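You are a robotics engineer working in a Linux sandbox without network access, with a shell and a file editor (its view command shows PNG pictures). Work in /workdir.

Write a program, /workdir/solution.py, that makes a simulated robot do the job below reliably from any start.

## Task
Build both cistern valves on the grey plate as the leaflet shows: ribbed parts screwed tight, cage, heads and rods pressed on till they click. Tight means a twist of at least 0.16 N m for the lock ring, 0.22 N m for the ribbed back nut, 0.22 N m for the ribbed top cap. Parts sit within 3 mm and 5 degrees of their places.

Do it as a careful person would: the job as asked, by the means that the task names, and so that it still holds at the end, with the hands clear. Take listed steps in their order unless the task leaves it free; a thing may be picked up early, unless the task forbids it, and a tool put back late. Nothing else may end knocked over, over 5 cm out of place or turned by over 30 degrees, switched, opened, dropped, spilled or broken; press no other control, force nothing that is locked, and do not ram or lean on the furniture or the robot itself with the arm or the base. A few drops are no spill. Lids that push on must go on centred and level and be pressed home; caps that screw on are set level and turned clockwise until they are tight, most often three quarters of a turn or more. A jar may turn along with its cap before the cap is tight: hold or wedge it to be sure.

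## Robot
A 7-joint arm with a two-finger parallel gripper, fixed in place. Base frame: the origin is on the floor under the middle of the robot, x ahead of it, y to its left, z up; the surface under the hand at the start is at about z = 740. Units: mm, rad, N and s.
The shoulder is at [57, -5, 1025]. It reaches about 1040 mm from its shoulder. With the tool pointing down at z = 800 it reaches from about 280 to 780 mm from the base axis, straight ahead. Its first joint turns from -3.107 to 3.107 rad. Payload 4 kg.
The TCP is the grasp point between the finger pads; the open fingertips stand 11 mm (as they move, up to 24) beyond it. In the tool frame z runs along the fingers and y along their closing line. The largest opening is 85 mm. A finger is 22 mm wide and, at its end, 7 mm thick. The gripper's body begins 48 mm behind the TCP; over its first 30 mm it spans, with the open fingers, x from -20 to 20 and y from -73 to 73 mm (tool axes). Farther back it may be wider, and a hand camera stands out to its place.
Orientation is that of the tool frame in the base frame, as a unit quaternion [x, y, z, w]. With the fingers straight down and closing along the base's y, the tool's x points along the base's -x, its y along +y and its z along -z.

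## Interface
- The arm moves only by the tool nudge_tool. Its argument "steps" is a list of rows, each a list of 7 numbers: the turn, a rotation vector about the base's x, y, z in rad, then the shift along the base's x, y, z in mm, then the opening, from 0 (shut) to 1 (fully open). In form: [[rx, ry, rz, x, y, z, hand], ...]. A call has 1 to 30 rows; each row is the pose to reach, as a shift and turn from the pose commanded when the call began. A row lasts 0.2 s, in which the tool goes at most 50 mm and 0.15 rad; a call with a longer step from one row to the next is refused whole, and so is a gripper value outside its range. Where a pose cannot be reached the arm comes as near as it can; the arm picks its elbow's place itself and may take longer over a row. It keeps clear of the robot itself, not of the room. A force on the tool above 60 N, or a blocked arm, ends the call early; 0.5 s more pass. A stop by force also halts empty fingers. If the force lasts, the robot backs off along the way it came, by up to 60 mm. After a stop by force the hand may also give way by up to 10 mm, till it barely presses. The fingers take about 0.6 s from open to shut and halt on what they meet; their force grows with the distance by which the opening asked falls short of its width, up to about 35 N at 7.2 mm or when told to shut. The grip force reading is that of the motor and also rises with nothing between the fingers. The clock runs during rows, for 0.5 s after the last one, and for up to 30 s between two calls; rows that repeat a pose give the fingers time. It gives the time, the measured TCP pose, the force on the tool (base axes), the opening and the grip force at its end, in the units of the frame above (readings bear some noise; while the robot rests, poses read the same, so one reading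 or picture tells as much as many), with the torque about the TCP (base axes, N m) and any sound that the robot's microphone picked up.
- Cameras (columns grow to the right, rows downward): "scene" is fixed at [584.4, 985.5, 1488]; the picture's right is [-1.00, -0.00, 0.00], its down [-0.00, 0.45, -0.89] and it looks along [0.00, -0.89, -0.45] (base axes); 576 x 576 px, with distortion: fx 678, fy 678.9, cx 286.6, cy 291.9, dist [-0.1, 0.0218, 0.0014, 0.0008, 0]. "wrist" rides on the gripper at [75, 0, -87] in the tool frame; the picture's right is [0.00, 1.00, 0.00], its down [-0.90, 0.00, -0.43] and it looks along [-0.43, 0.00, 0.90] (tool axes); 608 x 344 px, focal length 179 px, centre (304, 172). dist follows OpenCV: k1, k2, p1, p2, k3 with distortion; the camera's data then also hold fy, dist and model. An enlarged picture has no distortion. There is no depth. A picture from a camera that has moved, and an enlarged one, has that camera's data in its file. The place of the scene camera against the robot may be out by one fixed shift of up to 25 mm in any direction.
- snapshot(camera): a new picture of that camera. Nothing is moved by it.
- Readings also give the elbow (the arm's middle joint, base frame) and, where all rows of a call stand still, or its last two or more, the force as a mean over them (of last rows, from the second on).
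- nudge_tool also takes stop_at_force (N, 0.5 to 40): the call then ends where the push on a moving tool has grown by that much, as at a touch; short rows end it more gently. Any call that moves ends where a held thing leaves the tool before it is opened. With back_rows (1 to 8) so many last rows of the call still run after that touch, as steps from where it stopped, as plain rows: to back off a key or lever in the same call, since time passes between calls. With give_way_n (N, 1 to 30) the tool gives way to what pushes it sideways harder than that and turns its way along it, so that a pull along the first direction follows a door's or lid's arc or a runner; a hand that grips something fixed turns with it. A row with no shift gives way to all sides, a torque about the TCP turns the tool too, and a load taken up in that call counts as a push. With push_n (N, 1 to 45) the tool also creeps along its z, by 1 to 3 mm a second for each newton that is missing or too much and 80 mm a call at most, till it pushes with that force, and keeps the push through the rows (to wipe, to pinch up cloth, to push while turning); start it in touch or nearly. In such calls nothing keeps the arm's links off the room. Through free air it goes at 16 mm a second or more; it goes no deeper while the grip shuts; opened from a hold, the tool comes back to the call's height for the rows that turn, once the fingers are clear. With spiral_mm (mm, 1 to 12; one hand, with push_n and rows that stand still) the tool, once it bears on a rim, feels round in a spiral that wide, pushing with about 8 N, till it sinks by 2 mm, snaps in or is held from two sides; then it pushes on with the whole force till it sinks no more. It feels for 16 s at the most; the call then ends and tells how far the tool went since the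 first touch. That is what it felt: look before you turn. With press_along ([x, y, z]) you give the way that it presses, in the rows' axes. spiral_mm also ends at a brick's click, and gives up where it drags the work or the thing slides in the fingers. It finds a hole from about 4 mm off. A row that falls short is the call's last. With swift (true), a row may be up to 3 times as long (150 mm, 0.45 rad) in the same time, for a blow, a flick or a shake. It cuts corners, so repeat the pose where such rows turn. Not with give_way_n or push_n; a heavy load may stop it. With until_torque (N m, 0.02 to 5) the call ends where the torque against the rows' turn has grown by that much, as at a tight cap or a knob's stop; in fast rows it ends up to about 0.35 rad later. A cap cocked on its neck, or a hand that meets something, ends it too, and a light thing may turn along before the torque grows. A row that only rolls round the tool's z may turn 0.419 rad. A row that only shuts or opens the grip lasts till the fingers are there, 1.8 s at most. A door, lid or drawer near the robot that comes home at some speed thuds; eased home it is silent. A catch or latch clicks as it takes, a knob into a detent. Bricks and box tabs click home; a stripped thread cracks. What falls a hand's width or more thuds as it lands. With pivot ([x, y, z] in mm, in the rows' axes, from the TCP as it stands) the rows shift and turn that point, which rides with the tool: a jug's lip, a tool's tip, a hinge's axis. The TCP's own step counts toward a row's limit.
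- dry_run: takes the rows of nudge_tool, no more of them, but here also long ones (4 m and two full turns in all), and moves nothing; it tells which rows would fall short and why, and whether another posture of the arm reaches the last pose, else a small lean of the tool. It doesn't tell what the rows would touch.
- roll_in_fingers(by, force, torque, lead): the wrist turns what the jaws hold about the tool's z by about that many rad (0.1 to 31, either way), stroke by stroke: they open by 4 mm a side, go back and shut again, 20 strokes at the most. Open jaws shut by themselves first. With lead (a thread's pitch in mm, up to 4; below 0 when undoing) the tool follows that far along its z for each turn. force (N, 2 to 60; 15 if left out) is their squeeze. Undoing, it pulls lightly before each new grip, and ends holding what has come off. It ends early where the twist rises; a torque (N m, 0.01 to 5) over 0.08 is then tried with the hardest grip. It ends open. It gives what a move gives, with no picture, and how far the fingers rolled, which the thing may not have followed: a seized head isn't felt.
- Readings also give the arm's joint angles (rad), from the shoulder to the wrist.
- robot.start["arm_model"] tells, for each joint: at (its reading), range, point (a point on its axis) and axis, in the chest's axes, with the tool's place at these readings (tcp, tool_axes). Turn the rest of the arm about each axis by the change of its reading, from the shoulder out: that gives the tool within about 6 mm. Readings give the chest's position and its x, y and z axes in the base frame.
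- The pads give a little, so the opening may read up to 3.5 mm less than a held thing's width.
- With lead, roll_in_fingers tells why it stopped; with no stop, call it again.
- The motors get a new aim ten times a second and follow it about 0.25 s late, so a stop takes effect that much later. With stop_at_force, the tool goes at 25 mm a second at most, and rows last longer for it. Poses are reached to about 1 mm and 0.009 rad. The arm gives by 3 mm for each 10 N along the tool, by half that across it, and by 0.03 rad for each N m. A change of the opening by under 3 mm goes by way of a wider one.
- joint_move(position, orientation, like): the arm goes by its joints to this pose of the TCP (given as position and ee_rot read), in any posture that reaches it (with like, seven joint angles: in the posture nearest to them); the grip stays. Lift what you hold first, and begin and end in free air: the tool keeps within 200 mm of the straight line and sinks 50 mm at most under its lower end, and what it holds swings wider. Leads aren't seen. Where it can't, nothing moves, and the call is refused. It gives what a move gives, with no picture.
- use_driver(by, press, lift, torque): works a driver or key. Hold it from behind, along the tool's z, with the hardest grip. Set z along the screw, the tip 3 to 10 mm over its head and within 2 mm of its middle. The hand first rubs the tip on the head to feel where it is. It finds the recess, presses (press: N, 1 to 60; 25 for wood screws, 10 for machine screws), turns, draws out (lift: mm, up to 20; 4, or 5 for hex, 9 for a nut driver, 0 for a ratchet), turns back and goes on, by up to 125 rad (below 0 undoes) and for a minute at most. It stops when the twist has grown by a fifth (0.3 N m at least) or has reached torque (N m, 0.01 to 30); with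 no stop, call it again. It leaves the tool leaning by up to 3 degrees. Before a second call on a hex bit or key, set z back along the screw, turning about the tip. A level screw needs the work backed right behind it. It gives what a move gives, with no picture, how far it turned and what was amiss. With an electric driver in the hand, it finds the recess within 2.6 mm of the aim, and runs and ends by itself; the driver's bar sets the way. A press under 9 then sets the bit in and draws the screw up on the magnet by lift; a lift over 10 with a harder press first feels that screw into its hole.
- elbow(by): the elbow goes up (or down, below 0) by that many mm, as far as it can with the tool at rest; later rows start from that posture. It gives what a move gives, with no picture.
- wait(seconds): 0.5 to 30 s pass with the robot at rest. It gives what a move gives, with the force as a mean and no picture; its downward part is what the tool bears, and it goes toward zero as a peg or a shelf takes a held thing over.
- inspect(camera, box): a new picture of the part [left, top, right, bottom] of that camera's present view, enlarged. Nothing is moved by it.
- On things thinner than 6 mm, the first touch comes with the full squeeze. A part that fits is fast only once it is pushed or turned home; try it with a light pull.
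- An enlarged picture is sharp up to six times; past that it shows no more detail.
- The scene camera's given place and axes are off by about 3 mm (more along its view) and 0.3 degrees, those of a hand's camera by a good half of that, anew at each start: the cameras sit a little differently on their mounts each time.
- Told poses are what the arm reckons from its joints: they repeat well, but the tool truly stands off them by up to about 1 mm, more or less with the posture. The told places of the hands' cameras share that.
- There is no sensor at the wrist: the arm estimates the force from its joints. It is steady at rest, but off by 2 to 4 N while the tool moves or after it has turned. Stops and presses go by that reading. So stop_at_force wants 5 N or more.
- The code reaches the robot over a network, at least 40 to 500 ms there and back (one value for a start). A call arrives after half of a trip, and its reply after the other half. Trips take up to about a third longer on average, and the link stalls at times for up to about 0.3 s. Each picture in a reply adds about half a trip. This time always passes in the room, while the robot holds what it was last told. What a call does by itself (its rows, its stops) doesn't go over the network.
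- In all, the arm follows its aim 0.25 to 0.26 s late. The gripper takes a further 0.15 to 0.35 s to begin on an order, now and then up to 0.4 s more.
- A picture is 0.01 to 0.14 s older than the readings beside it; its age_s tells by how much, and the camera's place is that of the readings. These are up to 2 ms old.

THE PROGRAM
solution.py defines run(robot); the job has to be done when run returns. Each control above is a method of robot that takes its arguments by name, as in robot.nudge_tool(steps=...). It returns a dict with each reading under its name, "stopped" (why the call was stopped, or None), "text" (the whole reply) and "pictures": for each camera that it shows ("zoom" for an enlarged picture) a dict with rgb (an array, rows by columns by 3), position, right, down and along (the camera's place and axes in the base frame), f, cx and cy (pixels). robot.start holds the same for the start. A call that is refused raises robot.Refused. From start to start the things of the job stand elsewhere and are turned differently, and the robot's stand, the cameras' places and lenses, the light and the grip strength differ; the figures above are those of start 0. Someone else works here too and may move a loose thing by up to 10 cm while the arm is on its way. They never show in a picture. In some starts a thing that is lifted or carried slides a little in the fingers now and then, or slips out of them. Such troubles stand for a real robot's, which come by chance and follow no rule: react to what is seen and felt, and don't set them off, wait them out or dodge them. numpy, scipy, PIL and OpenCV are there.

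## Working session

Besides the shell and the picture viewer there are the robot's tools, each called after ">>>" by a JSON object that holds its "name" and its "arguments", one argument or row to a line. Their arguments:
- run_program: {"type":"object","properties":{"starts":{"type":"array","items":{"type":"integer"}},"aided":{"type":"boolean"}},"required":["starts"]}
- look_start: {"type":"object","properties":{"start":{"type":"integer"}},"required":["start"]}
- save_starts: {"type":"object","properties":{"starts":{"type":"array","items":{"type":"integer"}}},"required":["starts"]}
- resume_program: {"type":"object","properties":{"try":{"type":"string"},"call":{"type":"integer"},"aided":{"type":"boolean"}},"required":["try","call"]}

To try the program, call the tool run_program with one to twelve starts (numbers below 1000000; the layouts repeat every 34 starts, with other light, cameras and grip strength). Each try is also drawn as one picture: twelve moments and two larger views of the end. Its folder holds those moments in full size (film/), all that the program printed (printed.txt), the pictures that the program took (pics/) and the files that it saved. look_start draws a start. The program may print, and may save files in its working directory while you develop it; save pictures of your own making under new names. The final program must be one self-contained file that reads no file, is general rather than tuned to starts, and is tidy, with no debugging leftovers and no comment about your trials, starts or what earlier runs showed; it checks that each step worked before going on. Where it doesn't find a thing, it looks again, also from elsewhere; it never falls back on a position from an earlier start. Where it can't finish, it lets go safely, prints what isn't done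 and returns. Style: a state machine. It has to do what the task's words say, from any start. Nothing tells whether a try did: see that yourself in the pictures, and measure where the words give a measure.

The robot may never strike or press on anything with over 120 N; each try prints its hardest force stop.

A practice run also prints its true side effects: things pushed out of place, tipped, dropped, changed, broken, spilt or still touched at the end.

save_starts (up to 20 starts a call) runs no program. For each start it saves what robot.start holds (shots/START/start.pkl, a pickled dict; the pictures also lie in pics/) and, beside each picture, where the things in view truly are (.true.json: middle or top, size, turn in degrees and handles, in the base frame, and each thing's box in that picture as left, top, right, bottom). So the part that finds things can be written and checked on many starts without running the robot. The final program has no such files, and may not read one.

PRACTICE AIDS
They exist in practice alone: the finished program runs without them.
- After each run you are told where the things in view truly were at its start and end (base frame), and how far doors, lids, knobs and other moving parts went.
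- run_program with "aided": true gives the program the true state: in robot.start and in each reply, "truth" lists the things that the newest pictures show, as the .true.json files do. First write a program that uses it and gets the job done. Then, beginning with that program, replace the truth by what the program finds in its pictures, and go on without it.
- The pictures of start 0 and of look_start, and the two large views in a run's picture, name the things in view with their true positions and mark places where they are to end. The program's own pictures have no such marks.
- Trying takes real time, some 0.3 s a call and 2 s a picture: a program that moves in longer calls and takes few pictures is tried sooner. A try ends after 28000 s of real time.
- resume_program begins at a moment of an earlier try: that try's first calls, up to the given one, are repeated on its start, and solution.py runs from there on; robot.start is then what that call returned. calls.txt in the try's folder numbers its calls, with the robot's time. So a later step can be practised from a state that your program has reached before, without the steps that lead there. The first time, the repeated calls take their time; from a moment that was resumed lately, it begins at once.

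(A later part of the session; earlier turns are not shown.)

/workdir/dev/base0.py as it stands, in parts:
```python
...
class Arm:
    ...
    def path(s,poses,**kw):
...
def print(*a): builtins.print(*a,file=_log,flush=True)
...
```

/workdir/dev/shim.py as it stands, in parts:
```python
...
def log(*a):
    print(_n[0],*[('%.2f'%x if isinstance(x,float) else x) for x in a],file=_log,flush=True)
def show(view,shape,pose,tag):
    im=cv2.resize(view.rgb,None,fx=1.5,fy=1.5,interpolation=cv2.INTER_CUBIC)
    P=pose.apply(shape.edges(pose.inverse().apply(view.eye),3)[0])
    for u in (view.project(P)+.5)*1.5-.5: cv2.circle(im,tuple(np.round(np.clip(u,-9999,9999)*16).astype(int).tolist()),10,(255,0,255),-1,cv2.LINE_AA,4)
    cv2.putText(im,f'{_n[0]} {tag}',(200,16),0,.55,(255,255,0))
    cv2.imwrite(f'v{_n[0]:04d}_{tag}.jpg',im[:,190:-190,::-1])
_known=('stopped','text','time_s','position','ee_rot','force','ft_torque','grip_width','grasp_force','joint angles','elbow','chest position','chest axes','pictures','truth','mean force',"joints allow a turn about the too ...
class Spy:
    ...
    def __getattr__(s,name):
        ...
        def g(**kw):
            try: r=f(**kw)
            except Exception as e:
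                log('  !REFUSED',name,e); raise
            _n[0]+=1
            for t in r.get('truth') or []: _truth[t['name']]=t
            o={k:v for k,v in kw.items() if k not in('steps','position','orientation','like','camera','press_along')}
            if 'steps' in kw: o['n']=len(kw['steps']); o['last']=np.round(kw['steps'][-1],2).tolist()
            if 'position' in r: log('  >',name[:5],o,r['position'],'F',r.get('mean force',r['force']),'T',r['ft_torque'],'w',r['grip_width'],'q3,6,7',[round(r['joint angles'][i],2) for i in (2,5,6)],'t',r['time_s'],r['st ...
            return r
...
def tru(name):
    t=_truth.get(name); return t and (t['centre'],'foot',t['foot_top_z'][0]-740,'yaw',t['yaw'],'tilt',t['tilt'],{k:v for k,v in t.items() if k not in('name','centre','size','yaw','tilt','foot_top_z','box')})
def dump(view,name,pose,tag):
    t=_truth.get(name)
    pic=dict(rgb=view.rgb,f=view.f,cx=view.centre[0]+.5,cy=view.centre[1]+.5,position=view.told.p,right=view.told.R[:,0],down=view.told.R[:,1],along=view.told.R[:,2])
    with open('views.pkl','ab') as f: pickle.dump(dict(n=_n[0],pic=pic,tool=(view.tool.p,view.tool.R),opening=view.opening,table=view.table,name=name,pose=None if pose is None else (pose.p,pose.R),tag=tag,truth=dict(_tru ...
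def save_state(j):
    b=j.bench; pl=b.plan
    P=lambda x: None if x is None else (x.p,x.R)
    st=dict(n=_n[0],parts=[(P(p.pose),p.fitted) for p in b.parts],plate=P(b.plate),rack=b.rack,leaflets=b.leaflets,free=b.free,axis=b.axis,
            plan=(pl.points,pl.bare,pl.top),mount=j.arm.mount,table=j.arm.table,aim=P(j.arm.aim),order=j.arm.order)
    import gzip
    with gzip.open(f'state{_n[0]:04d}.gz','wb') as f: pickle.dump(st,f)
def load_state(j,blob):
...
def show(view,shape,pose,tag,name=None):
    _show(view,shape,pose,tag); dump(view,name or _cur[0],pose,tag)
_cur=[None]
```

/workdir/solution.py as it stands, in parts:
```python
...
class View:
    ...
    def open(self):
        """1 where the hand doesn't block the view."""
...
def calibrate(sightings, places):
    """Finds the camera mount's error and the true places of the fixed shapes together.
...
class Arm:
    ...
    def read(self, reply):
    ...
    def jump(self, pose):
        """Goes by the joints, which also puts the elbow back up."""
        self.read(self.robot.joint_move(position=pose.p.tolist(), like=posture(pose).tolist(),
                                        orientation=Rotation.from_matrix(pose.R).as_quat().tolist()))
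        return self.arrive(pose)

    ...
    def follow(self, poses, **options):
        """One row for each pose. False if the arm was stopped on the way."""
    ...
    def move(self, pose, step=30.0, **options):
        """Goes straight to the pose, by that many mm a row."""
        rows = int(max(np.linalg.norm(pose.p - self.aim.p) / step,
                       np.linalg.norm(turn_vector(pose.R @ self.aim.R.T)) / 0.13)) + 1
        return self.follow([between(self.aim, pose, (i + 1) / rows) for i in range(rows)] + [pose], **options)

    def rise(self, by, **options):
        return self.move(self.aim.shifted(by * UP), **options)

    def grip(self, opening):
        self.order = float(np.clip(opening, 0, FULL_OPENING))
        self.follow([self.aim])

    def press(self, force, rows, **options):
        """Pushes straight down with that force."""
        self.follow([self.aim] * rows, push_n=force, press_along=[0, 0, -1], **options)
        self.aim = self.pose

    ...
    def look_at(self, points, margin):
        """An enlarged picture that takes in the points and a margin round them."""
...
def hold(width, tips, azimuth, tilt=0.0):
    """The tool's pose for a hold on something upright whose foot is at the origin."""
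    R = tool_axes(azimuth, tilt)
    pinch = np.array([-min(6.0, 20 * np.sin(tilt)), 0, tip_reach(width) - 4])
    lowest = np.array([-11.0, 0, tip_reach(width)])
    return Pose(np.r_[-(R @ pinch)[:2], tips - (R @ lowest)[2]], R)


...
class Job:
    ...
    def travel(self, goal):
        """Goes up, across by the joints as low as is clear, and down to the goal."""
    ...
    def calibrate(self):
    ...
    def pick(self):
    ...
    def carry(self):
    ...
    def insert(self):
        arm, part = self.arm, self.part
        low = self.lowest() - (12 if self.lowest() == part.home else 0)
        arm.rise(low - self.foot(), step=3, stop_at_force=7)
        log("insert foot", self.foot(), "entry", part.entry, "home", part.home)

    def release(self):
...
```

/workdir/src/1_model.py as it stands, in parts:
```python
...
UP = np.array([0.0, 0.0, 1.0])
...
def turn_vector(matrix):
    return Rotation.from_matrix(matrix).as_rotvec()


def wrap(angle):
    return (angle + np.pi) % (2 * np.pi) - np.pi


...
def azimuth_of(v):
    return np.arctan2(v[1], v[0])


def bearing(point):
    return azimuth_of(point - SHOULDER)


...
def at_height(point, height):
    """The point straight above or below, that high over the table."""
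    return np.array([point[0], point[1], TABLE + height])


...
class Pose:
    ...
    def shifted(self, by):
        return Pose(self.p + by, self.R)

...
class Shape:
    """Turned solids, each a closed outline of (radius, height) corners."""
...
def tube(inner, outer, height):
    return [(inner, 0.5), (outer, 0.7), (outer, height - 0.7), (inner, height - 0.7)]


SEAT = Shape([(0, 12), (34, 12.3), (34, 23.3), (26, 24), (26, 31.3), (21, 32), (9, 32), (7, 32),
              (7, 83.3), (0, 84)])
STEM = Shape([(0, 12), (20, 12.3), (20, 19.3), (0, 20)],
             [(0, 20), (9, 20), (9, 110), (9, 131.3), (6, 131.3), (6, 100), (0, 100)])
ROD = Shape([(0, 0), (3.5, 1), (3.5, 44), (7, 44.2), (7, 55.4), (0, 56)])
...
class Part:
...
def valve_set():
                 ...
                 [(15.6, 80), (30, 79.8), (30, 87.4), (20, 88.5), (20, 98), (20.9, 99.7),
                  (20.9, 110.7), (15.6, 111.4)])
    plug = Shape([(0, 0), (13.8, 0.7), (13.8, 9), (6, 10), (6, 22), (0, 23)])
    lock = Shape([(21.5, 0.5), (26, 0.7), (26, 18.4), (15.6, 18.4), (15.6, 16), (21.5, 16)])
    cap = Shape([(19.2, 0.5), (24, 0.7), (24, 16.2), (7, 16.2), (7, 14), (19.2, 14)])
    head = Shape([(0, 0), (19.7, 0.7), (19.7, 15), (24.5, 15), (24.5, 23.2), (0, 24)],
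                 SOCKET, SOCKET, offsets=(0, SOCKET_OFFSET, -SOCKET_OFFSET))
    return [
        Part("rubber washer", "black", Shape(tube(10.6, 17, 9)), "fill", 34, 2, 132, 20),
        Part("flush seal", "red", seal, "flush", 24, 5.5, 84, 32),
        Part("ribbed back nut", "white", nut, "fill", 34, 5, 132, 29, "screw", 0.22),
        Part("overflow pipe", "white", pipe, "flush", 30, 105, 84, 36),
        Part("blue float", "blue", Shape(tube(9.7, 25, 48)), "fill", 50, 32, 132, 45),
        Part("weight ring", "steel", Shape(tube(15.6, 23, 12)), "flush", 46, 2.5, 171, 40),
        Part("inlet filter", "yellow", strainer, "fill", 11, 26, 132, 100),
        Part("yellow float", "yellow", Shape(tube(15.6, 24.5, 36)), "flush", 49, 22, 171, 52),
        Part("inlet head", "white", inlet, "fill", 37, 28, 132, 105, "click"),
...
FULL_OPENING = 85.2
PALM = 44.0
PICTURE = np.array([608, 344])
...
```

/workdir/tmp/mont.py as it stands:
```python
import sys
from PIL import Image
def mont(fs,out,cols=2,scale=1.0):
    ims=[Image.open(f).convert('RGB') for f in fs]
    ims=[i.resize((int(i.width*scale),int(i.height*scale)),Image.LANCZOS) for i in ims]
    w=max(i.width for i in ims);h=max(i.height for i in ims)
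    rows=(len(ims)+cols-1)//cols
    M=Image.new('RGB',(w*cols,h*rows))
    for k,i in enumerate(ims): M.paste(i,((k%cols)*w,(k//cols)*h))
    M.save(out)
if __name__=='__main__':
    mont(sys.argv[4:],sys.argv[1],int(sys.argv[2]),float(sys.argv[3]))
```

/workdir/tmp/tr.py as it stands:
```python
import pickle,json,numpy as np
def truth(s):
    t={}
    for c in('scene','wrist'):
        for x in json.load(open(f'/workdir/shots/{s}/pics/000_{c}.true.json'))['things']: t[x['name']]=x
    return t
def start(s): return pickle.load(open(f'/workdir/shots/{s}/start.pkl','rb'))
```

View /workdir/runs/008_start6/film.png

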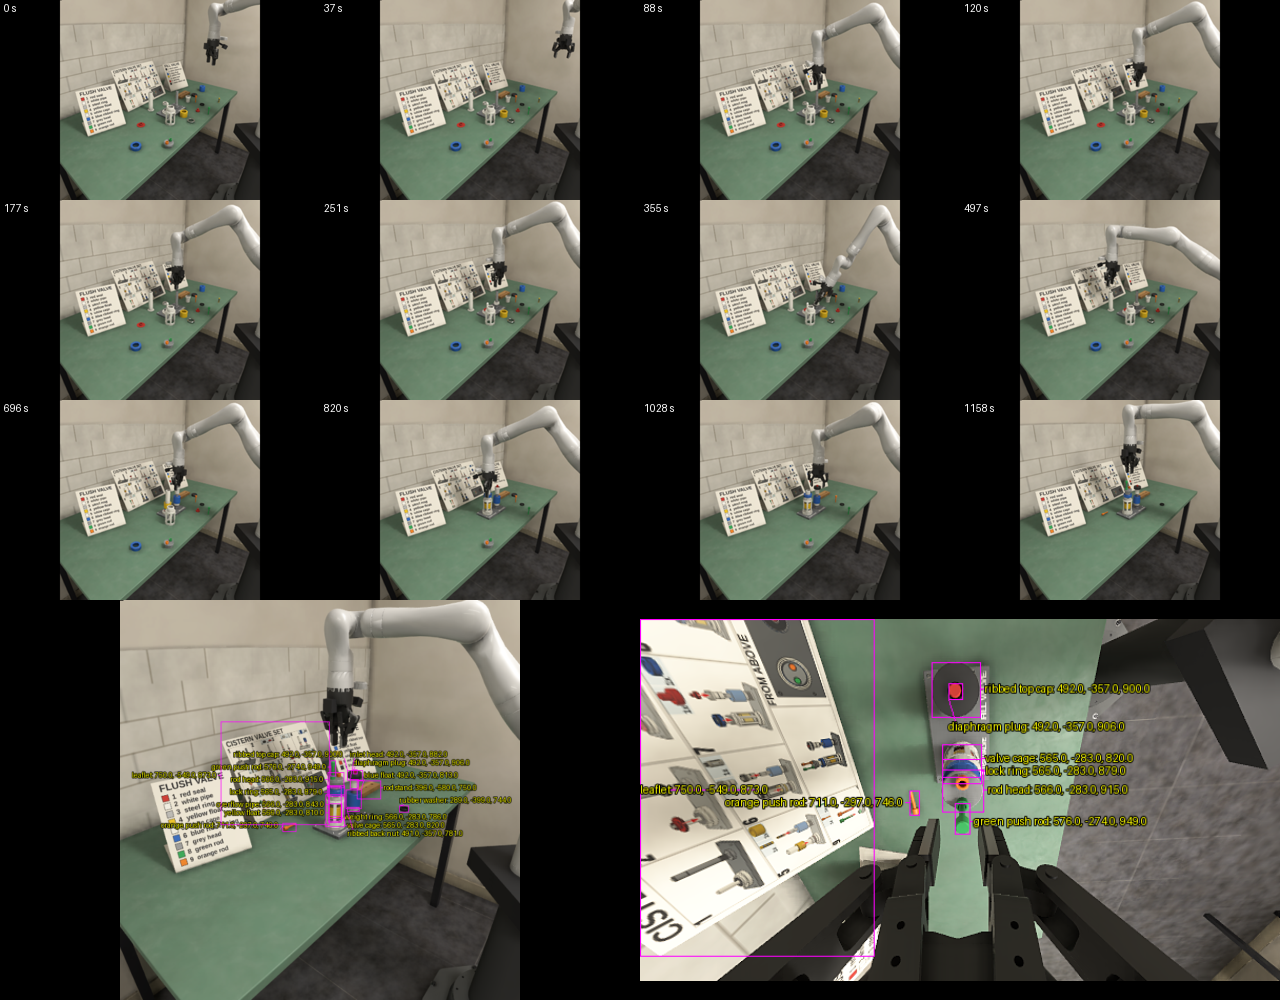

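```bash
cd /workdir && cat > tmp/L <<'E'
#!/bin/bash
# L run from to
awk -v a=$2 -v b=$3 '$1>=a && $1<=b' /workdir/runs/$1*/log.txt | grep -v 'time_s: \|travel level' | sed -e "s/'//g" -e 's/0\.0,/0,/g' -e 's/, /,/g' -e 's/stopped in row \([0-9]*\): the force on the tool changed by as much as was asked[^{]*/STOP\1 /' -e 's/stop_at_force/saf/' -e 's/: /:/g'| cut -c1-${4:-230}
E
chmod +x tmp/L; tmp/L 008 47 47; tmp/L 008 53 53; tmp/L 008 58 72; tmp/L 008 115 122;  tmp/L 008 160 162; tmp/L 008 190 192; grep -h "heard\|> roll" runs/008_start6/log.txt | grep '  > ' | cut -c1-700; tmp/L 008 413 419
```

```text
47   > nudge {saf:6,n:27,last:[0,0,0,0,0,-20,0.0]} [491.2,-357.4,899.1] F [0.5,0.9,2.4] T [-0.13,0.09,0.04] w 0.00 q3,6,7 [0.01,1.13,0.01] t 118.20 STOP14 {stopped in row 14:"the force on the tool changed by as much as was asked; 
47 TOUCH 132 134.90 [0.5 0.9 2.4]
53   > nudge {saf:6,n:27,last:[0,0,0,0,0,-20,0.0]} [565.3,-283.3,849.1] F [-1.4,-0.3,1.3] T [0.09,-0.18,0.03] w 0.00 q3,6,7 [0.01,1.06,0.01] t 130.30 STOP17 {stopped in row 17:"the force on the tool changed by as much as was asked
53 TOUCH 84 84.90 [-1.4 -0.3  1.3]
58   > nudge {n:7,last:[0,0,0,0,0,-100,0.0]} [566.9,-227.5,831.2] F [-7.0,-2.1,45.3] T [1.33,-0.11,0.15] w 0.00 q3,6,7 [-0.03,0.92,0.03] t 138.40  
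59   > nudge {n:5,last:[0,0,0,0,0,-15.0,0.0]} [570.8,-228.7,829.0] F [0.7,-1.4,-0.1] T [0,0.12,-0.11] w 0.00 q3,6,7 [-0.04,0.92,0.05] t 140.20 stopped in row 5:the force on the tool passed its limit at 64 N (the readings are from 
60   > nudge {saf:6,n:27,last:[0,0,0,0,0,-20,0.0]} [570.8,-229.8,810.0] F [-0.6,0.5,-2.3] T [-0.04,-0.13,0.02] w 0.00 q3,6,7 [-0.04,0.87,0.05] t 146.50  {stops so far:1,the hardest at 64 N}
60 TOUCH 12 45.80 [-0.6  0.5 -2.3]
61   > nudge {n:3,last:[0,0,0,0,0,30,0.0]} [571.0,-229.8,840.7] F [-0.7,-0.4,0.2] T [0.08,-0.12,0.15] w 0.00 q3,6,7 [-0.04,0.94,0.04] t 148.10  {stops so far:1,the hardest at 64 N}
61 ===== rubber washer
61 grasp 0.00 (50,(np.float64(2.6645352591003757e-15),np.float64(0.0),30.0))
62   > nudge {n:4,last:[0,0,0,0,0,77.68,0.0]} [570.7,-229.6,918.1] F [0,1.0,-1.2] T [0,0.07,0.02] w 0.00 q3,6,7 [-0.03,1.13,0.04] t 152.00  {stops so far:1,the hardest at 64 N}
63   > joint {} [287.9,-400.5,916.9] F [0.1,1.6,0.2] T [-0.08,-0.04,0.11] w 0.00 q3,6,7 [0.01,0.99,0.01] t 154.60  {stops so far:1,the hardest at 64 N}
64   > nudge {n:7,last:[0,0,0,0,0,-100,0.0]} [288.7,-399.6,816.4] F [-1.5,1.0,0.2] T [0.05,-0.31,-0.06] w 0.00 q3,6,7 [0.02,0.72,0.01] t 157.00  {stops so far:1,the hardest at 64 N}
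65   > nudge {n:1,last:[0,0,0,0,0,0,0.59]} [288.7,-399.7,816.7] F [-1.3,0.87,0.0] T [0.06,-0.23,-0.07] w 49.60 q3,6,7 [0.02,0.72,0.01] t 158.70  {stops so far:1,the hardest at 64 N}
66 locate [ 288.56 -398.99  740.  ] [-0.1   0.97  0.  ] 0.73
67   > nudge {n:4,last:[0,0,0,-0.1,0.97,-37.0,0.59]} [288.3,-399.2,779.3] F [-0.6,1.2,0.2] T [0.02,-0.15,0.09] w 49.60 q3,6,7 [0.02,0.62,0.02] t 161.30  {stops so far:1,the hardest at 64 N}
68   > nudge {saf:8,n:4,last:[0,0,0,0,0,-14.3,0.59]} [288.8,-399.1,765.3] F [0.2,-1.1,-0.9] T [-0.02,-0.04,-0.01] w 49.60 q3,6,7 [0.02,0.59,0.02] t 163.00  {stops so far:1,the hardest at 64 N}
69   > nudge {n:1,last:[0,0,0,0,0,0,0.0]} [288.9,-398.9,765.3] F [-0.28,-1.05,-0.8] T [0,-0.16,-0.02] w 33.10 q3,6,7 [0.02,0.59,0.02] t 164.80  {stops so far:1,the hardest at 64 N}
70   > nudge {n:4,last:[0,0,0,0,0,25.0,0.0]} [288.8,-399.2,790.1] F [-0.8,-1.6,-0.8] T [0.04,-0.15,-0.01] w 33.10 q3,6,7 [0.02,0.66,0.02] t 166.60  {stops so far:1,the hardest at 64 N}
70 place 10.10 4.96
71   > nudge {n:5,last:[0,0,0,0,0,100,0.0]} [288.6,-399.0,891.3] F [0.2,0,-1.2] T [-0.02,-0.02,-0.01] w 0.00 q3,6,7 [0.03,0.93,0.02] t 168.60  {stops so far:1,the hardest at 64 N}
72   > joint {} [288.5,-399.0,890.8] F [-0.4,-1.2,-0.5] T [0.15,-0.07,0.04] w 0.00 q3,6,7 [0.03,0.93,0.02] t 169.80 the held thing left the tool; the commanded pose is now the measured one {stops so far:1,the hardest at 64 N}
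115   > nudge {n:1,last:[0,0,0,0,0,0,0.0]} [492.2,-360,810.5] F [2.34,-1.32,-0.78] T [0.13,0.23,0.17] w 34.80 q3,6,7 [-0.32,1.67,2.56] t 271.50  {stops so far:1,the hardest at 64 N}
116   > nudge {push_n:6,until_torque:0.5,n:16,last:[-0,-0,-2.1,-4.9,4.98,0,0.0]} [488.5,-356.3,809.8] F [1.6,-1.6,6.1] T [-0.16,-0.18,0.07] w 34.80 q3,6,7 [-0.24,0.14,1.38] t 275.80  {stops so far:1,the hardest at 64 N}
116 stroke 0 ok True dz -0.70 i 15
117   > nudge {n:1,last:[0,0,0,0,0,0,0.56]} [488.5,-356.2,809.7] F [0.22,-1.48,1.46] T [0.16,-0.09,0.15] w 48.00 q3,6,7 [-0.24,0.14,1.38] t 277.80  {stops so far:1,the hardest at 64 N}
118   > nudge {n:17,last:[0,0.01,2.1,3.79,-5.2,0.29,0.56]} [490,-360.1,805.3] F [-0.7,-0.7,0.2] T [-0.14,-0.04,-0.04] w 48.00 q3,6,7 [-0.37,1.67,2.53] t 282.20  {stops so far:1,the hardest at 64 N}
119 truth ([491.0,-357.0,787.0],foot,39.0,yaw,75.0,tilt,0,{}) est 39.30
120   > nudge {n:1,last:[0,0,0,0,0,0,0.0]} [492.1,-360.1,808.0] F [1.68,-1.33,1.28] T [0.19,0.12,-0.05] w 34.00 q3,6,7 [-0.38,1.67,2.53] t 284.90  {stops so far:1,the hardest at 64 N}
121   > nudge {push_n:6,until_torque:0.5,n:16,last:[-0,-0,-2.1,-4.9,4.98,0,0.0]} [488.7,-356.4,807.3] F [0.7,-1.2,5.6] T [0.02,-0.35,0.25] w 34.00 q3,6,7 [-0.27,0.15,1.31] t 289.20  {stops so far:1,the hardest at 64 N}
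121 stroke 1 ok True dz -0.70 i 15
122   > nudge {n:1,last:[0,0,0,0,0,0,0.56]} [488.7,-356.4,807.4] F [-1.31,-1.76,-0.72] T [0.09,-0.13,0.23] w 48.00 q3,6,7 [-0.27,0.15,1.31] t 291.10  {stops so far:1,the hardest at 64 N}
160   > nudge {n:1,last:[0,0,0,0,0,0,0.0]} [492.1,-360.1,803.3] F [11.47,-1.64,2.68] T [-0.19,-0.13,0.01] w 34.80 q3,6,7 [-0.69,1.65,2.4] t 390.70  {stops so far:1,the hardest at 64 N}
161   > nudge {push_n:6,until_torque:0.5,n:16,last:[-0,-0,-2.1,-4.9,4.98,0,0.0]} [488.0,-356.6,802.7] F [8.7,-2.0,5.5] T [-0.25,-0.37,0.21] w 34.80 q3,6,7 [-0.36,0.1,0.93] t 395.00  {stops so far:1,the hardest at 64 N}
161 stroke 9 ok True dz -0.60 i 15
162   > nudge {n:1,last:[0,0,0,0,0,0,0.56]} [488.1,-356.5,802.7] F [-1.36,-1.0,-0.44] T [0.01,-0.27,0.21] w 47.50 q3,6,7 [-0.36,0.1,0.92] t 397.00  {stops so far:1,the hardest at 64 N}
190   > nudge {n:1,last:[0,0,0,0,0,0,0.0]} [492.0,-361.5,801.1] F [10.66,-2.38,3.41] T [-0.27,0.09,0.01] w 35.50 q3,6,7 [-0.79,1.66,2.37] t 470.60  {stops so far:1,the hardest at 64 N}
191   > nudge {push_n:6,until_torque:0.5,n:16,last:[-0,-0,-2.1,-4.9,4.98,0,0.0]} [486.7,-355.8,800.8] F [5.6,1.1,5.4] T [-0.22,-0.59,0.04] w 34.80 q3,6,7 [-0.37,0.1,0.81] t 474.90  {stops so far:1,the hardest at 64 N}
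191 stroke 15 ok True dz -0.30 i 15
192   > nudge {n:1,last:[0,0,0,0,0,0,0.56]} [486.8,-355.7,800.7] F [-1.51,-0.6,-0.6] T [-0.07,-0.38,0.04] w 48.00 q3,6,7 [-0.37,0.1,0.81] t 476.90  {stops so far:1,the hardest at 64 N}
289   > nudge {'push_n': 30, 'n': 8, 'last': [0.0, 0.0, 0.0, 0.0, 0.0, 0.0, 0.0]} [492.2, -357.9, 908.1] F [-5.93, 5.08, 21.38] T [0.09, 0.1, -0.08] w 36.80 q3,6,7 [0.0, 1.15, 0.02] t 696.50  {'heard': 'snap', 'stops so far': '1, the hardest at 64 N'}
306   > nudge {'stop_at_force': 7, 'n': 28, 'last': [0.0, 0.0, 0.0, 0.0, 0.0, -80.1, 0.0]} [565.8, -283.0, 878.7] F [-1.9, -1.3, 0.3] T [0.37, -0.49, -0.09] w 39.60 q3,6,7 [0.02, 1.12, 0.06] t 737.70 stopped in row 25: the force on the tool changed by as much as was asked; the commanded pose now lies on the row's line, as far along as the tool got {'heard': 'snap', 'stops so far': '1, the hardest at 64 N', 'stopped in row 25': "the force on the tool changed by as much as was asked; the commanded pose now lies on the row's line, as far along as the tool got"}
341   > roll_ {'by': 12, 'lead': 3, 'torque': 0.24} [564.9, -283.6, 893.1] F [1.0, -0.4, 0.7] T [-0.09, 0.07, 0.04] w 51.10 q3,6,7 [0.01, 1.17, 0.14] t 820.50 it has come off its thread and is still held {'heard': 'pop', 'stops so far': '1, the hardest at 64 N', 'fingers rolled': 0.017, 'strokes': 1}
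360   > roll_ {'by': 12, 'lead': 3, 'torque': 0.33} [491.2, -356.4, 920.5] F [1.43, 1.36, -1.17] T [-0.13, 0.56, 0.14] w 70.80 q3,6,7 [0.71, 1.26, -2.15] t 904.80  {'stops so far': '1, the hardest at 64 N', 'fingers rolled': 12.008, 'strokes': 5}
362   > roll_ {'by': 12, 'lead': 3, 'torque': 0.33} [491.5, -356.8, 918.9] F [1.99, 2.23, -0.3] T [-0.32, 0.16, 0.05] w 70.80 q3,6,7 [0.59, 1.25, -1.63] t 966.60  {'stops so far': '1, the hardest at 64 N', 'fingers rolled': 12.008, 'strokes': 5}
364   > roll_ {'by': 12, 'lead': 3, 'torque': 0.33} [491.5, -356.6, 919.6] F [1.05, 0.83, -0.4] T [-0.15, 0.22, 0.06] w 70.80 q3,6,7 [0.46, 1.23, -1.13] t 1027.90  {'stops so far': '1, the hardest at 64 N', 'fingers rolled': 12.008, 'strokes': 5}
382   > nudge {'push_n': 30, 'n': 8, 'last': [0.0, 0.0, 0.0, 0.0, 0.0, 0.0, 0.0]} [567.9, -283.8, 926.6] F [-3.09, 2.63, 20.57] T [0.08, 0.13, -0.04] w 48.00 q3,6,7 [0.04, 1.22, -2.51] t 1069.80  {'heard': 'snap', 'stops so far': '1, the hardest at 64 N'}
398   > nudge {'stop_at_force': 7, 'n': 13, 'last': [0.0, 0.0, 0.0, 0.0, 0.0, -33.2, 0.0]} [577.2, -274.6, 984.2] F [1.4, -0.5, 0.2] T [0.21, 0.19, 0.01] w 13.70 q3,6,7 [-0.02, 1.42, -0.07] t 1108.90 stopped in row 11: the force on the tool changed by as much as was asked; the commanded pose now lies on the row's line, as far along as the tool got {'heard': 'snap', 'stops so far': '1, the hardest at 64 N', 'stopped in row 11': "the force on the tool changed by as much as was asked; the commanded pose now lies on the row's line, as far along as the tool got"}
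419   > nudge {'n': 6, 'last': [0.0, 0.0, 0.0, 0.0, 0.0, 70.0, 0.31]} [558.2, -293.6, 1042.1] F [1.0, 0.6, -1.1] T [-0.01, 0.07, -0.2] w 26.40 q3,6,7 [0.07, 1.56, -1.86] t 1157.00  {'heard': 'thud', 'stops so far': '1, the hardest at 64 N'}
413   > nudge {n:4,last:[0,0,0,0,0,-46.89,0.0]} [558.5,-293.3,1020.9] F [0.2,1.0,-2.2] T [-0.2,0.01,0.0] w 13.70 q3,6,7 [0.05,1.51,-1.87] t 1145.10  {stops so far:1,the hardest at 64 N}
414 held [ 0.14 -0.36  0.  ] 0.69 free [ 0.56 -0.32 -1.51] [-0.09 -1.06 -0.  ] 0.70
415   > nudge {n:4,last:[0,0,-0,-0.13,0.37,-17.0,0.0]} [558.6,-293.4,1003.4] F [-1.9,0.3,-1.2] T [-0.2,-0.12,0.1] w 13.70 q3,6,7 [0.05,1.45,-1.87] t 1147.60  {stops so far:1,the hardest at 64 N}
415 truth ([559.0,-293.0,969.0],foot,201.0,yaw,-171.0,tilt,0,{})
416   > nudge {saf:7,n:12,last:[0,0,0,0,0,-32.8,0.0]} [558.7,-293.7,995.6] F [0.2,-0.6,0.3] T [0.13,0.04,-0.04] w 13.70 q3,6,7 [0.06,1.43,-1.87] t 1149.80 STOP6 {stops so far:1,the hardest at 64 N,stopped in row 6:"the force on th
416 insert foot 193.00 entry 193.00 home 180
417   > nudge {push_n:30,n:8,last:[0,0,0,0,0,0,0.0]} [559.7,-294.6,994.2] F [-1.44,0.72,22.77] T [0.12,0.11,-0.06] w 13.70 q3,6,7 [0.06,1.39,-1.86] t 1152.30  {stops so far:1,the hardest at 64 N}
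417 pressed foot 191.62 
418   > nudge {n:1,last:[0,0,0,0,0,0,0.31]} [560.6,-294.6,994.9] F [0.76,-0.38,-0.41] T [0.07,0.01,-0.07] w 26.40 q3,6,7 [0.06,1.4,-1.86] t 1154.80  {stops so far:1,the hardest at 64 N}
419   > nudge {n:6,last:[0,0,0,0,0,70,0.31]} [558.2,-293.6,1042.1] F [1.0,0.6,-1.1] T [-0.01,0.07,-0.2] w 26.40 q3,6,7 [0.07,1.56,-1.86] t 1157.00  {heard:thud,stops so far:1,the hardest at 64 N}
```

```bash
cd /workdir
R=runs/008_start6; python3 tmp/mont.py tmp/a.png 4 0.75 $R/v0286* $R/v0279* $R/v0292* $R/v0303* $R/v0296* $R/v0310* $R/v0356* $R/v0349* $R/v0379* $R/v0385* $R/v0207* $R/v0253*; grep '^360 time' $R/log.txt | cut -c400-
```

```text
1.0, 0.0], [0.0, 0.0, 1.0]] | stops so far: 1, the hardest at 64 N | fingers rolled: 12.008 | strokes: 5
```

View /workdir/tmp/a.png

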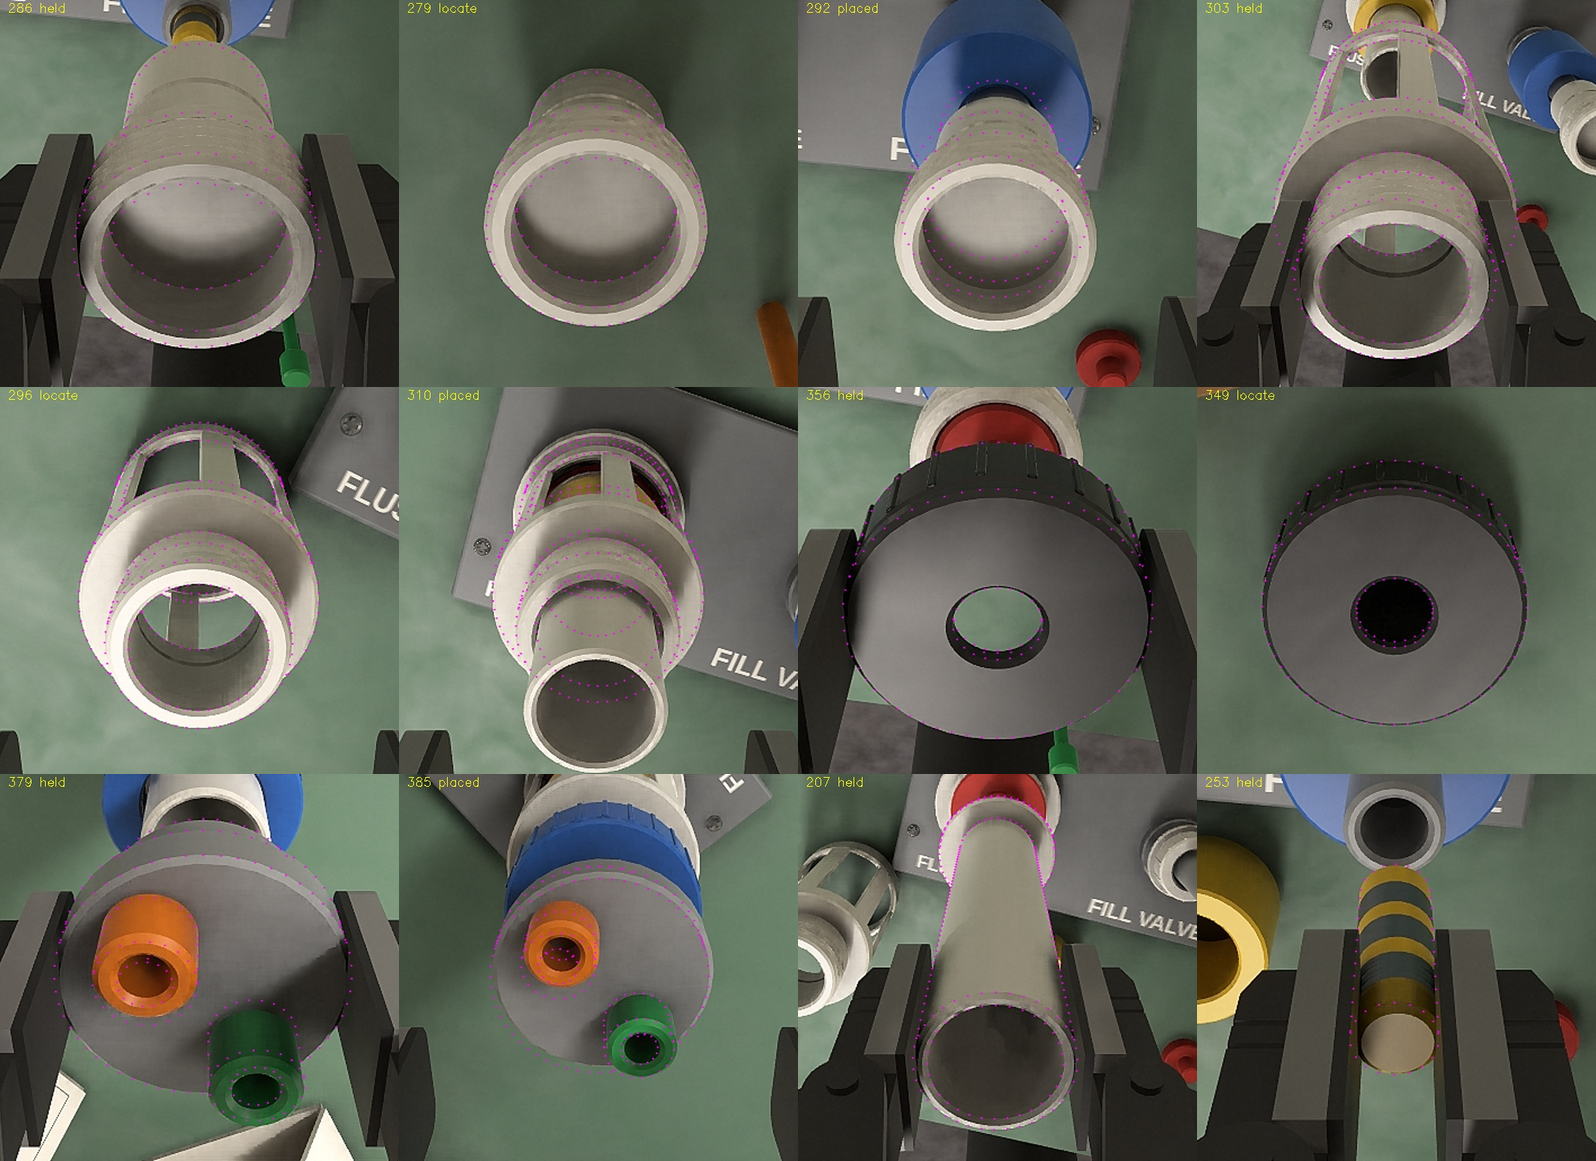

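>>> {"name": "save_starts", "arguments": {
  "starts": [40,74,108]
}}

```text
shots/40: start.pkl, pics/000_scene.true.json, pics/000_wrist.true.json
shots/74: start.pkl, pics/000_scene.true.json, pics/000_wrist.true.json
shots/108: start.pkl, pics/000_scene.true.json, pics/000_wrist.true.json
```

```bash
cd /workdir && python3 - <<'E'
p='src/1_model.py'; s=open(p).read()
s=s.replace("(9, 110), (9, 131.3), (6, 131.3)","(9, 111), (9, 134.3), (6, 134.3)").replace("(7, 83.3), (0, 84)","(7, 84.3), (0, 85)")
a=s.index('        Part("rubber washer"'); b=s.index('    ]\n',a)
s=s[:a]+'''        Part("rubber washer", "black", Shape(tube(10.6, 17, 9)), "fill", 34, 2, 135, 20),
        Part("flush seal", "red", seal, "flush", 24, 5.5, 85, 32),
        Part("ribbed back nut", "white", nut, "fill", 34, 5, 135, 29, "screw", 0.22),
        Part("overflow pipe", "white", pipe, "flush", 30, 105, 85, 36),
        Part("blue float", "blue", Shape(tube(9.7, 25, 48)), "fill", 50, 32, 135, 45),
        Part("weight ring", "steel", Shape(tube(15.6, 23, 12)), "flush", 46, 2.5, 171, 40),
        Part("inlet filter", "yellow", strainer, "fill", 11, 26, 135, 111),
        Part("yellow float", "yellow", Shape(tube(15.6, 24.5, 36)), "flush", 49, 22, 171, 52),
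        Part("inlet head", "white", inlet, "fill", 37, 28, 148, 117, "click"),
        Part("valve cage", "white", cage, "flush", 41, 92, 171, 24, "click"),
        Part("diaphragm plug", "red", plug, "fill", 12, 13, 166, 155),
        Part("lock ring", "blue", lock, "flush", 52, 3, 171, 120, "screw", 0.16),
        Part("ribbed top cap", "black", cap, "fill", 48, 3, 178, 152, "screw", 0.22),
        Part("rod head", "grey", head, "flush", 49, 8, 171, 157, "click"),
        Part("green push rod", "green", ROD, "flush", 14, 38, 193, 181, "click"),
        Part("orange push rod", "orange", ROD, "flush", 14, 38, 193, 181, "click"),
'''+s[b:]
s=s.replace("PALM = 44.0","PALM = 48.0")
open(p,'w').write(s)
E
cat > build.sh <<'E'
#!/bin/bash
# build.sh [dev file [state file]]
cd /workdir
cat src/[1-9]_*.py > solution.py
if [ -n "$1" ]; then cat dev/shim.py $1 >> solution.py; fi
if [ -n "$2" ]; then echo "STATE='$(base64 -w0 $2)'" >> solution.py; fi
python3 -m py_compile solution.py
E
sed -i "s/'taken')/'taken','stops so far')/; s/if k not in _known}/if k not in _known and not k.startswith('stopped in')}/" dev/shim.py
python3 - <<'E'
import sys; sys.path.append('/workdir/tmp')
from tr import *
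key={s:[float(x) for x in start(s)['pictures']['scene']['position']] for s in (6,40,74,108)}
for s in key: print(s,key[s],start(s)['position'],truth(s)['lock ring']['centre'])
open('/workdir/dev/e3.py','w').write('KEY=%r\n'%key+'''
def peek(j,*names):
    a=j.arm; p=j.part; ax=at_height(j.bench.axis[p.valve],p.home)
    v=a.look_at(ax+p.shape.facets,14); t=_truth[p.name]; show(v,p.shape,Pose(at_height(ax,t['foot_top_z'][0]-740)),'peek')
    log('truth',[(n,_truth[n]['foot_top_z'][0]-740,_truth[n]['yaw']) for n in (p.name,)+names])
def wind(j,torque):
    a,b,p=j.arm,j.bench,j.part; axis=b.axis['fill']; foot=40.; tilt=0.5
    best=np.linspace(2.52,0.56,15)
    arc=lambda f:[hold(p.width,p.tips,bearing(axis)+an,tilt).shifted(at_height(axis,f-(best[0]-an)/np.pi)) for an in best]
    a.grip(58)
    s=arc(foot)[0]; pre=s.shifted(-50*s.R[:,2]); 
    j.travel(pre.shifted(70*UP)); a.move(pre,15,stop_at_force=10); a.move(s,8,stop_at_force=10)
    stops=0
    for k in range(26):
        if k%4==0 or k>10 or stops: peek(j)
        a.grip(0); A=arc(foot)
        ok=a.follow(A[1:]+[A[-1]]*2,until_torque=torque)
        i=int(np.argmin([np.linalg.norm(turn_vector(q.R@a.pose.R.T)) for q in A]))
        foot=max(foot-(best[0]-best[i])/np.pi,28.5)
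        log('stroke',k,'ok',ok,'i',i,'foot',foot,'torque',torque)
        a.grip(58); z=arc(foot)[0].p[2]; A=[q.shifted((z-q.p[2])*UP) for q in A]; a.follow(A[i::-1]+[A[0]]*2)
        if k%4==3: a.jump(A[0])
        if not ok:
            stops+=1; torque=[.3,.3,.4,.5,.7,1,1.5,2,3,3][stops]
        if stops>7: break
    peek(j)
    a.move(pre,15); a.rise(70)
def screw(j,other,pitch):
    a,b,p=j.arm,j.bench,j.part; axis=b.axis[p.valve]; foot=j.foot()
    at=lambda an,f: hold(p.width,p.tips,bearing(axis)+an).shifted(at_height(axis,f))
    an=wrap(azimuth_of(a.aim.R[:,0])-bearing(axis)); torque=0.3; stops=0
    for k in range(9):
        first=True
        while an>-2.4:
            A=[at(an-0.2*i,foot-0.2*i*pitch/6.283-0.7) for i in range(1,7)]
            ok=a.follow(A+[A[-1]]*2,until_torque=torque); now=an+wrap(azimuth_of(a.pose.R[:,0])-bearing(axis)-an)
            foot=max(foot-(an-now)*pitch/6.283,p.home); an=now
            if not ok:
                stops+=1; torque=[.3,.3,.4,.5,.7,1,1.5,2,3,3][stops]; peek(j,other)
                if stops>7: return
        peek(j,other); a.grip(p.width+14)
        a.follow([at(x,foot-0.7) for x in np.linspace(an,2.8,24)[1:]]+[at(2.8,foot-0.7)]*2); an=2.8; a.jump(at(an,foot-0.7)); a.grip(0)
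def run(robot):
    s=min(KEY,key=lambda k:np.linalg.norm(np.array(KEY[k])-robot.start['pictures']['scene']['position']))
    j=Job(Spy(robot)); a=j.arm; aim,order,table=a.aim,a.order,a.table; load_state(j,STATE); _n[0]=2; a.aim,a.order,a.table=aim,order,table
    j.calibrate(); b=j.bench
    todo={6:['rubber washer','ribbed back nut'],40:['inlet head','diaphragm plug','ribbed top cap'],74:['valve cage','lock ring'],108:['inlet filter','inlet head','diaphragm plug','ribbed top cap']}[s]
    for n in todo:
        p=b[n]; save_state(j)
        log('=====',p.name); j.part=p; _cur[0]=p.name
        for k in range(3):
            j.pick(); a.rise(110,step=30); a.follow([a.aim]*2)
            if a.opening>3: break
            j.held=None; a.aim=a.pose; a.grip(60)
        j.carry(); j.insert()
        if p.fixing=='click' and not a.reply.get('heard'):
            a.press(30,8); log('pressed foot',j.foot())
        if p.fixing=='screw' and p.name!='ribbed back nut':
            other='inlet head' if p.valve=='fill' else 'valve cage'
            peek(j,other); save_state(j)
            if s==108:
                for by,t in ((12,.22),(6,.22),(3,.22),(3,.1),(3,.05),(3,.26)):
                    r=a.read(a.robot.roll_in_fingers(by=by,lead=2.5,torque=t)); a.aim=a.pose; a.order=a.opening; peek(j,other)
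            else: screw(j,other,2.5)
        j.release(); log('truth',tru(p.name))
        if p.name=='ribbed back nut': save_state(j); wind(j,0.3)
''')
E
./build.sh dev/e3.py runs/008_start6/state0061.gz; ls -la solution.py
```

```text
6 [693.0, 637.9, 1288.4] [276.4, -367.9, 1066.7] [759.0, 29.0, 749.0]
40 [764.7, 644.1, 1209.6] [282.8, -247.8, 1120.2] [759.0, 30.0, 749.0]
74 [874.4, 916.9, 1437.0] [213.5, -309.6, 1128.3] [759.0, 29.0, 749.0]
108 [928.6, 521.3, 1349.1] [215.4, -308.2, 1128.7] [759.0, 29.0, 749.0]
-rw-r--r-- 1 agent agent 1018183 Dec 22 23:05 solution.py
```

>>> {"name": "run_program", "arguments": {
  "starts": [6,40,74,108],
  "aided": true
}}

```text
start 6: the program ran to its end; ended at 466 s after 187 calls; force stops 0; side effects: none; picture: runs/010_start6/film.png
truly, at the start (base frame, mm): flush seal middle [739.0, -167.0, 747.0], turned -125.0 degrees; overflow pipe middle [672.0, -351.0, 807.0], turned 99.0 degrees; weight ring middle [431.0, -180.0, 746.0], turned -45.0 degrees; yellow float middle [462.0, -250.0, 758.0], turned -168.0 degrees; rubber washer middle [289.0, -399.0, 744.0], turned 148.0 degrees; blue float middle [199.0, -672.0, 764.0], turned 131.0 degrees; inlet filter middle [142.0, -433.0, 758.0], turned -177.0 degrees; diaphragm plug middle [350.0, -304.0, 751.0], turned 51.0 degrees; valve cage middle [562.0, -178.0, 796.0], turned -151.0 degrees; lock ring middle [759.0, 29.0, 749.0], turned 72.0 degrees; rod head middle [599.0, 28.0, 758.0], turned 44.0 degrees; green push rod middle [292.0, -257.0, 768.0], turned 76.0 degrees; orange push rod middle [325.0, -447.0, 768.0], turned -92.0 degrees; ribbed back nut middle [563.0, -434.0, 748.0], turned -166.0 degrees; inlet head middle [384.0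, -460.0, 764.0], turned 157.0 degrees; ribbed top cap middle [300.0, -570.0, 748.0], turned -35.0 degrees
truly, at the end (base frame, mm): flush seal middle [739.0, -167.0, 747.0], turned -125.0 degrees; overflow pipe middle [672.0, -351.0, 807.0], turned 99.0 degrees; weight ring middle [431.0, -180.0, 746.0], turned -45.0 degrees; yellow float middle [462.0, -250.0, 758.0], turned -168.0 degrees; rubber washer middle [491.0, -358.0, 764.0], turned 176.0 degrees; blue float middle [199.0, -672.0, 764.0], turned 131.0 degrees; inlet filter middle [142.0, -433.0, 758.0], turned -177.0 degrees; diaphragm plug middle [350.0, -304.0, 751.0], turned 51.0 degrees; valve cage middle [562.0, -178.0, 796.0], turned -151.0 degrees; lock ring middle [759.0, 29.0, 749.0], turned 72.0 degrees; rod head middle [599.0, 28.0, 758.0], turned 44.0 degrees; green push rod middle [292.0, -257.0, 768.0], turned 76.0 degrees; orange push rod middle [325.0, -447.0, 768.0], turned -92.0 degrees; ribbed back nut middle [491.0, -357.0, 777.0], turned 171.0 degrees; inlet head middle [384.0, -460.0, 764.0], turned 157.0 degrees; ribbed top cap middle [300.0, -570.0, 748.0], turned -35.0 degrees

start 40: the program ran to its end; ended at 338 s after 162 calls; force stops 0; side effects: none; picture: runs/010_start40/film.png
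truly, at the start (base frame, mm): flush seal middle [739.0, -167.0, 747.0], turned -125.0 degrees; overflow pipe middle [672.0, -351.0, 807.0], turned 99.0 degrees; weight ring middle [431.0, -180.0, 746.0], turned -45.0 degrees; yellow float middle [462.0, -250.0, 758.0], turned -168.0 degrees; rubber washer middle [289.0, -399.0, 744.0], turned 148.0 degrees; blue float middle [199.0, -672.0, 764.0], turned 131.0 degrees; inlet filter middle [142.0, -433.0, 758.0], turned -177.0 degrees; diaphragm plug middle [350.0, -304.0, 751.0], turned 51.0 degrees; valve cage middle [562.0, -177.0, 796.0], turned -151.0 degrees; lock ring middle [759.0, 30.0, 749.0], turned 72.0 degrees; rod head middle [599.0, 28.0, 758.0], turned 44.0 degrees; green push rod middle [292.0, -257.0, 768.0], turned 76.0 degrees; orange push rod middle [325.0, -447.0, 768.0], turned -92.0 degrees; ribbed back nut middle [563.0, -434.0, 748.0], turned -166.0 degrees; inlet head middle [384.0, -460.0, 764.0], turned 157.0 degrees; ribbed top cap middle [300.0, -570.0, 748.0], turned -35.0 degrees
truly, at the end (base frame, mm): flush seal middle [739.0, -167.0, 747.0], turned -125.0 degrees; overflow pipe middle [672.0, -351.0, 807.0], turned 99.0 degrees; weight ring middle [431.0, -180.0, 746.0], turned -45.0 degrees; yellow float middle [462.0, -250.0, 758.0], turned -168.0 degrees; rubber washer middle [289.0, -399.0, 744.0], turned 148.0 degrees; blue float middle [199.0, -672.0, 764.0], turned 131.0 degrees; inlet filter middle [142.0, -433.0, 758.0], turned -177.0 degrees; diaphragm plug middle [491.0, -358.0, 907.0], turned 32.0 degrees; valve cage middle [562.0, -177.0, 796.0], turned -151.0 degrees; lock ring middle [759.0, 30.0, 749.0], turned 72.0 degrees; rod head middle [599.0, 28.0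, 758.0], turned 44.0 degrees; green push rod middle [292.0, -257.0, 768.0], turned 76.0 degrees; orange push rod middle [325.0, -447.0, 768.0], turned -92.0 degrees; ribbed back nut middle [563.0, -434.0, 748.0], turned -166.0 degrees; inlet head middle [491.0, -357.0, 882.0], turned 150.0 degrees; ribbed top cap middle [491.0, -357.0, 901.0], turned 5.0 degrees

start 74: the program ran to its end; ended at 343 s after 143 calls; force stops 0; side effects: none; picture: runs/010_start74/film.png
truly, at the start (base frame, mm): flush seal middle [739.0, -167.0, 747.0], turned -125.0 degrees; overflow pipe middle [672.0, -351.0, 807.0], turned 99.0 degrees; weight ring middle [431.0, -180.0, 746.0], turned -45.0 degrees; yellow float middle [462.0, -250.0, 758.0], turned -168.0 degrees; rubber washer middle [289.0, -399.0, 744.0], turned 148.0 degrees; blue float middle [199.0, -672.0, 764.0], turned 131.0 degrees; inlet filter middle [142.0, -433.0, 758.0], turned -177.0 degrees; diaphragm plug middle [350.0, -304.0, 751.0], turned 51.0 degrees; valve cage middle [562.0, -178.0, 796.0], turned -151.0 degrees; lock ring middle [759.0, 29.0, 749.0], turned 72.0 degrees; rod head middle [599.0, 28.0, 758.0], turned 44.0 degrees; green push rod middle [292.0, -257.0, 768.0], turned 76.0 degrees; orange push rod middle [325.0, -447.0, 768.0], turned -92.0 degrees; ribbed back nut middle [563.0, -434.0, 748.0], turned -166.0 degrees; inlet head middle [384.0, -460.0, 764.0], turned 157.0 degrees; ribbed top cap middle [300.0, -570.0, 748.0], turned -35.0 degrees
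truly, at the end (base frame, mm): flush seal middle [739.0, -167.0, 747.0], turned -125.0 degrees; overflow pipe middle [672.0, -351.0, 807.0], turned 99.0 degrees; weight ring middle [431.0, -180.0, 746.0], turned -45.0 degrees; yellow float middle [462.0, -250.0, 758.0], turned -168.0 degrees; rubber washer middle [289.0, -399.0, 744.0], turned 148.0 degrees; blue float middle [199.0, -672.0, 764.0], turned 131.0 degrees; inlet filter middle [142.0, -433.0, 758.0], turned -177.0 degrees; diaphragm plug middle [350.0, -304.0, 751.0], turned 51.0 degrees; valve cage middle [565.0, -283.0, 820.0], turned -139.0 degrees; lock ring middle [565.0, -283.0, 872.0], turned -27.0 degrees; rod head middle [599.0, 28.0, 758.0], turned 44.0 degrees; green push rod middle [292.0, -257.0, 768.0], turned 76.0 degrees; orange push rod middle [325.0, -447.0, 768.0], turned -92.0 degrees; ribbed back nut middle [563.0, -434.0, 748.0], turned -166.0 degrees; inlet head middle [384.0, -460.0, 764.0], turned 157.0 degrees; ribbed top cap middle [300.0, -570.0, 748.0], turned -35.0 degrees

start 108: the program crashed; ended at 140 s after 84 calls; force stops 0; side effects: none; picture: runs/010_start108/film.png
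truly, at the start (base frame, mm): flush seal middle [739.0, -167.0, 747.0], turned -125.0 degrees; overflow pipe middle [672.0, -351.0, 807.0], turned 99.0 degrees; weight ring middle [431.0, -180.0, 746.0], turned -45.0 degrees; yellow float middle [462.0, -250.0, 758.0], turned -168.0 degrees; rubber washer middle [289.0, -399.0, 744.0], turned 148.0 degrees; blue float middle [199.0, -672.0, 764.0], turned 131.0 degrees; inlet filter middle [142.0, -433.0, 758.0], turned -177.0 degrees; diaphragm plug middle [350.0, -304.0, 751.0], turned 51.0 degrees; valve cage middle [562.0, -178.0, 796.0], turned -151.0 degrees; lock ring middle [759.0, 29.0, 749.0], turned 72.0 degrees; rod head middle [599.0, 28.0, 758.0], turned 44.0 degrees; green push rod middle [292.0, -257.0, 768.0], turned 76.0 degrees; orange push rod middle [325.0, -447.0, 768.0], turned -92.0 degrees; ribbed back nut middle [563.0, -434.0, 748.0], turned -166.0 degrees; inlet head middle [384.0, -460.0, 764.0], turned 157.0 degrees; ribbed top cap middle [300.0, -570.0, 748.0], turned -35.0 degrees
truly, at the end (base frame, mm): flush seal middle [739.0, -167.0, 747.0], turned -125.0 degrees; overflow pipe middle [672.0, -351.0, 807.0], turned 99.0 degrees; weight ring middle [431.0, -180.0, 746.0], turned -45.0 degrees; yellow float middle [462.0, -250.0, 758.0], turned -168.0 degrees; rubber washer middle [289.0, -399.0, 744.0], turned 148.0 degrees; blue float middle [199.0, -672.0, 764.0], turned 131.0 degrees; diaphragm plug middle [270.0, -337.0, 751.0], turned 49.0 degrees; valve cage middle [562.0, -178.0, 796.0], turned -151.0 degrees; lock ring middle [759.0, 29.0, 749.0], turned 72.0 degrees; rod head middle [599.0, 28.0, 758.0], turned 44.0 degrees; green push rod middle [292.0, -257.0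, 768.0], turned 76.0 degrees; orange push rod middle [325.0, -447.0, 768.0], turned -92.0 degrees; ribbed back nut middle [563.0, -434.0, 748.0], turned -166.0 degrees; inlet head middle [492.0, -357.0, 882.0], turned 173.0 degrees; ribbed top cap middle [300.0, -570.0, 748.0], turned -35.0 degrees; rod stand middle [396.0, -580.0, 750.0], turned -135.0 degrees
Traceback (most recent call last):
  File "solution.py", line 1107, in run
    j.carry(); j.insert()
    ~~~~~~~^^
  File "solution.py", line 945, in carry
    high = Pose(at_height(foot, part.entry + 25), turn(yaw * UP)) @ self.held.inverse()
                                                                    ^^^^^^^^^^^^^^^^^
AttributeError: 'NoneType' object has no attribute 'inverse'
```

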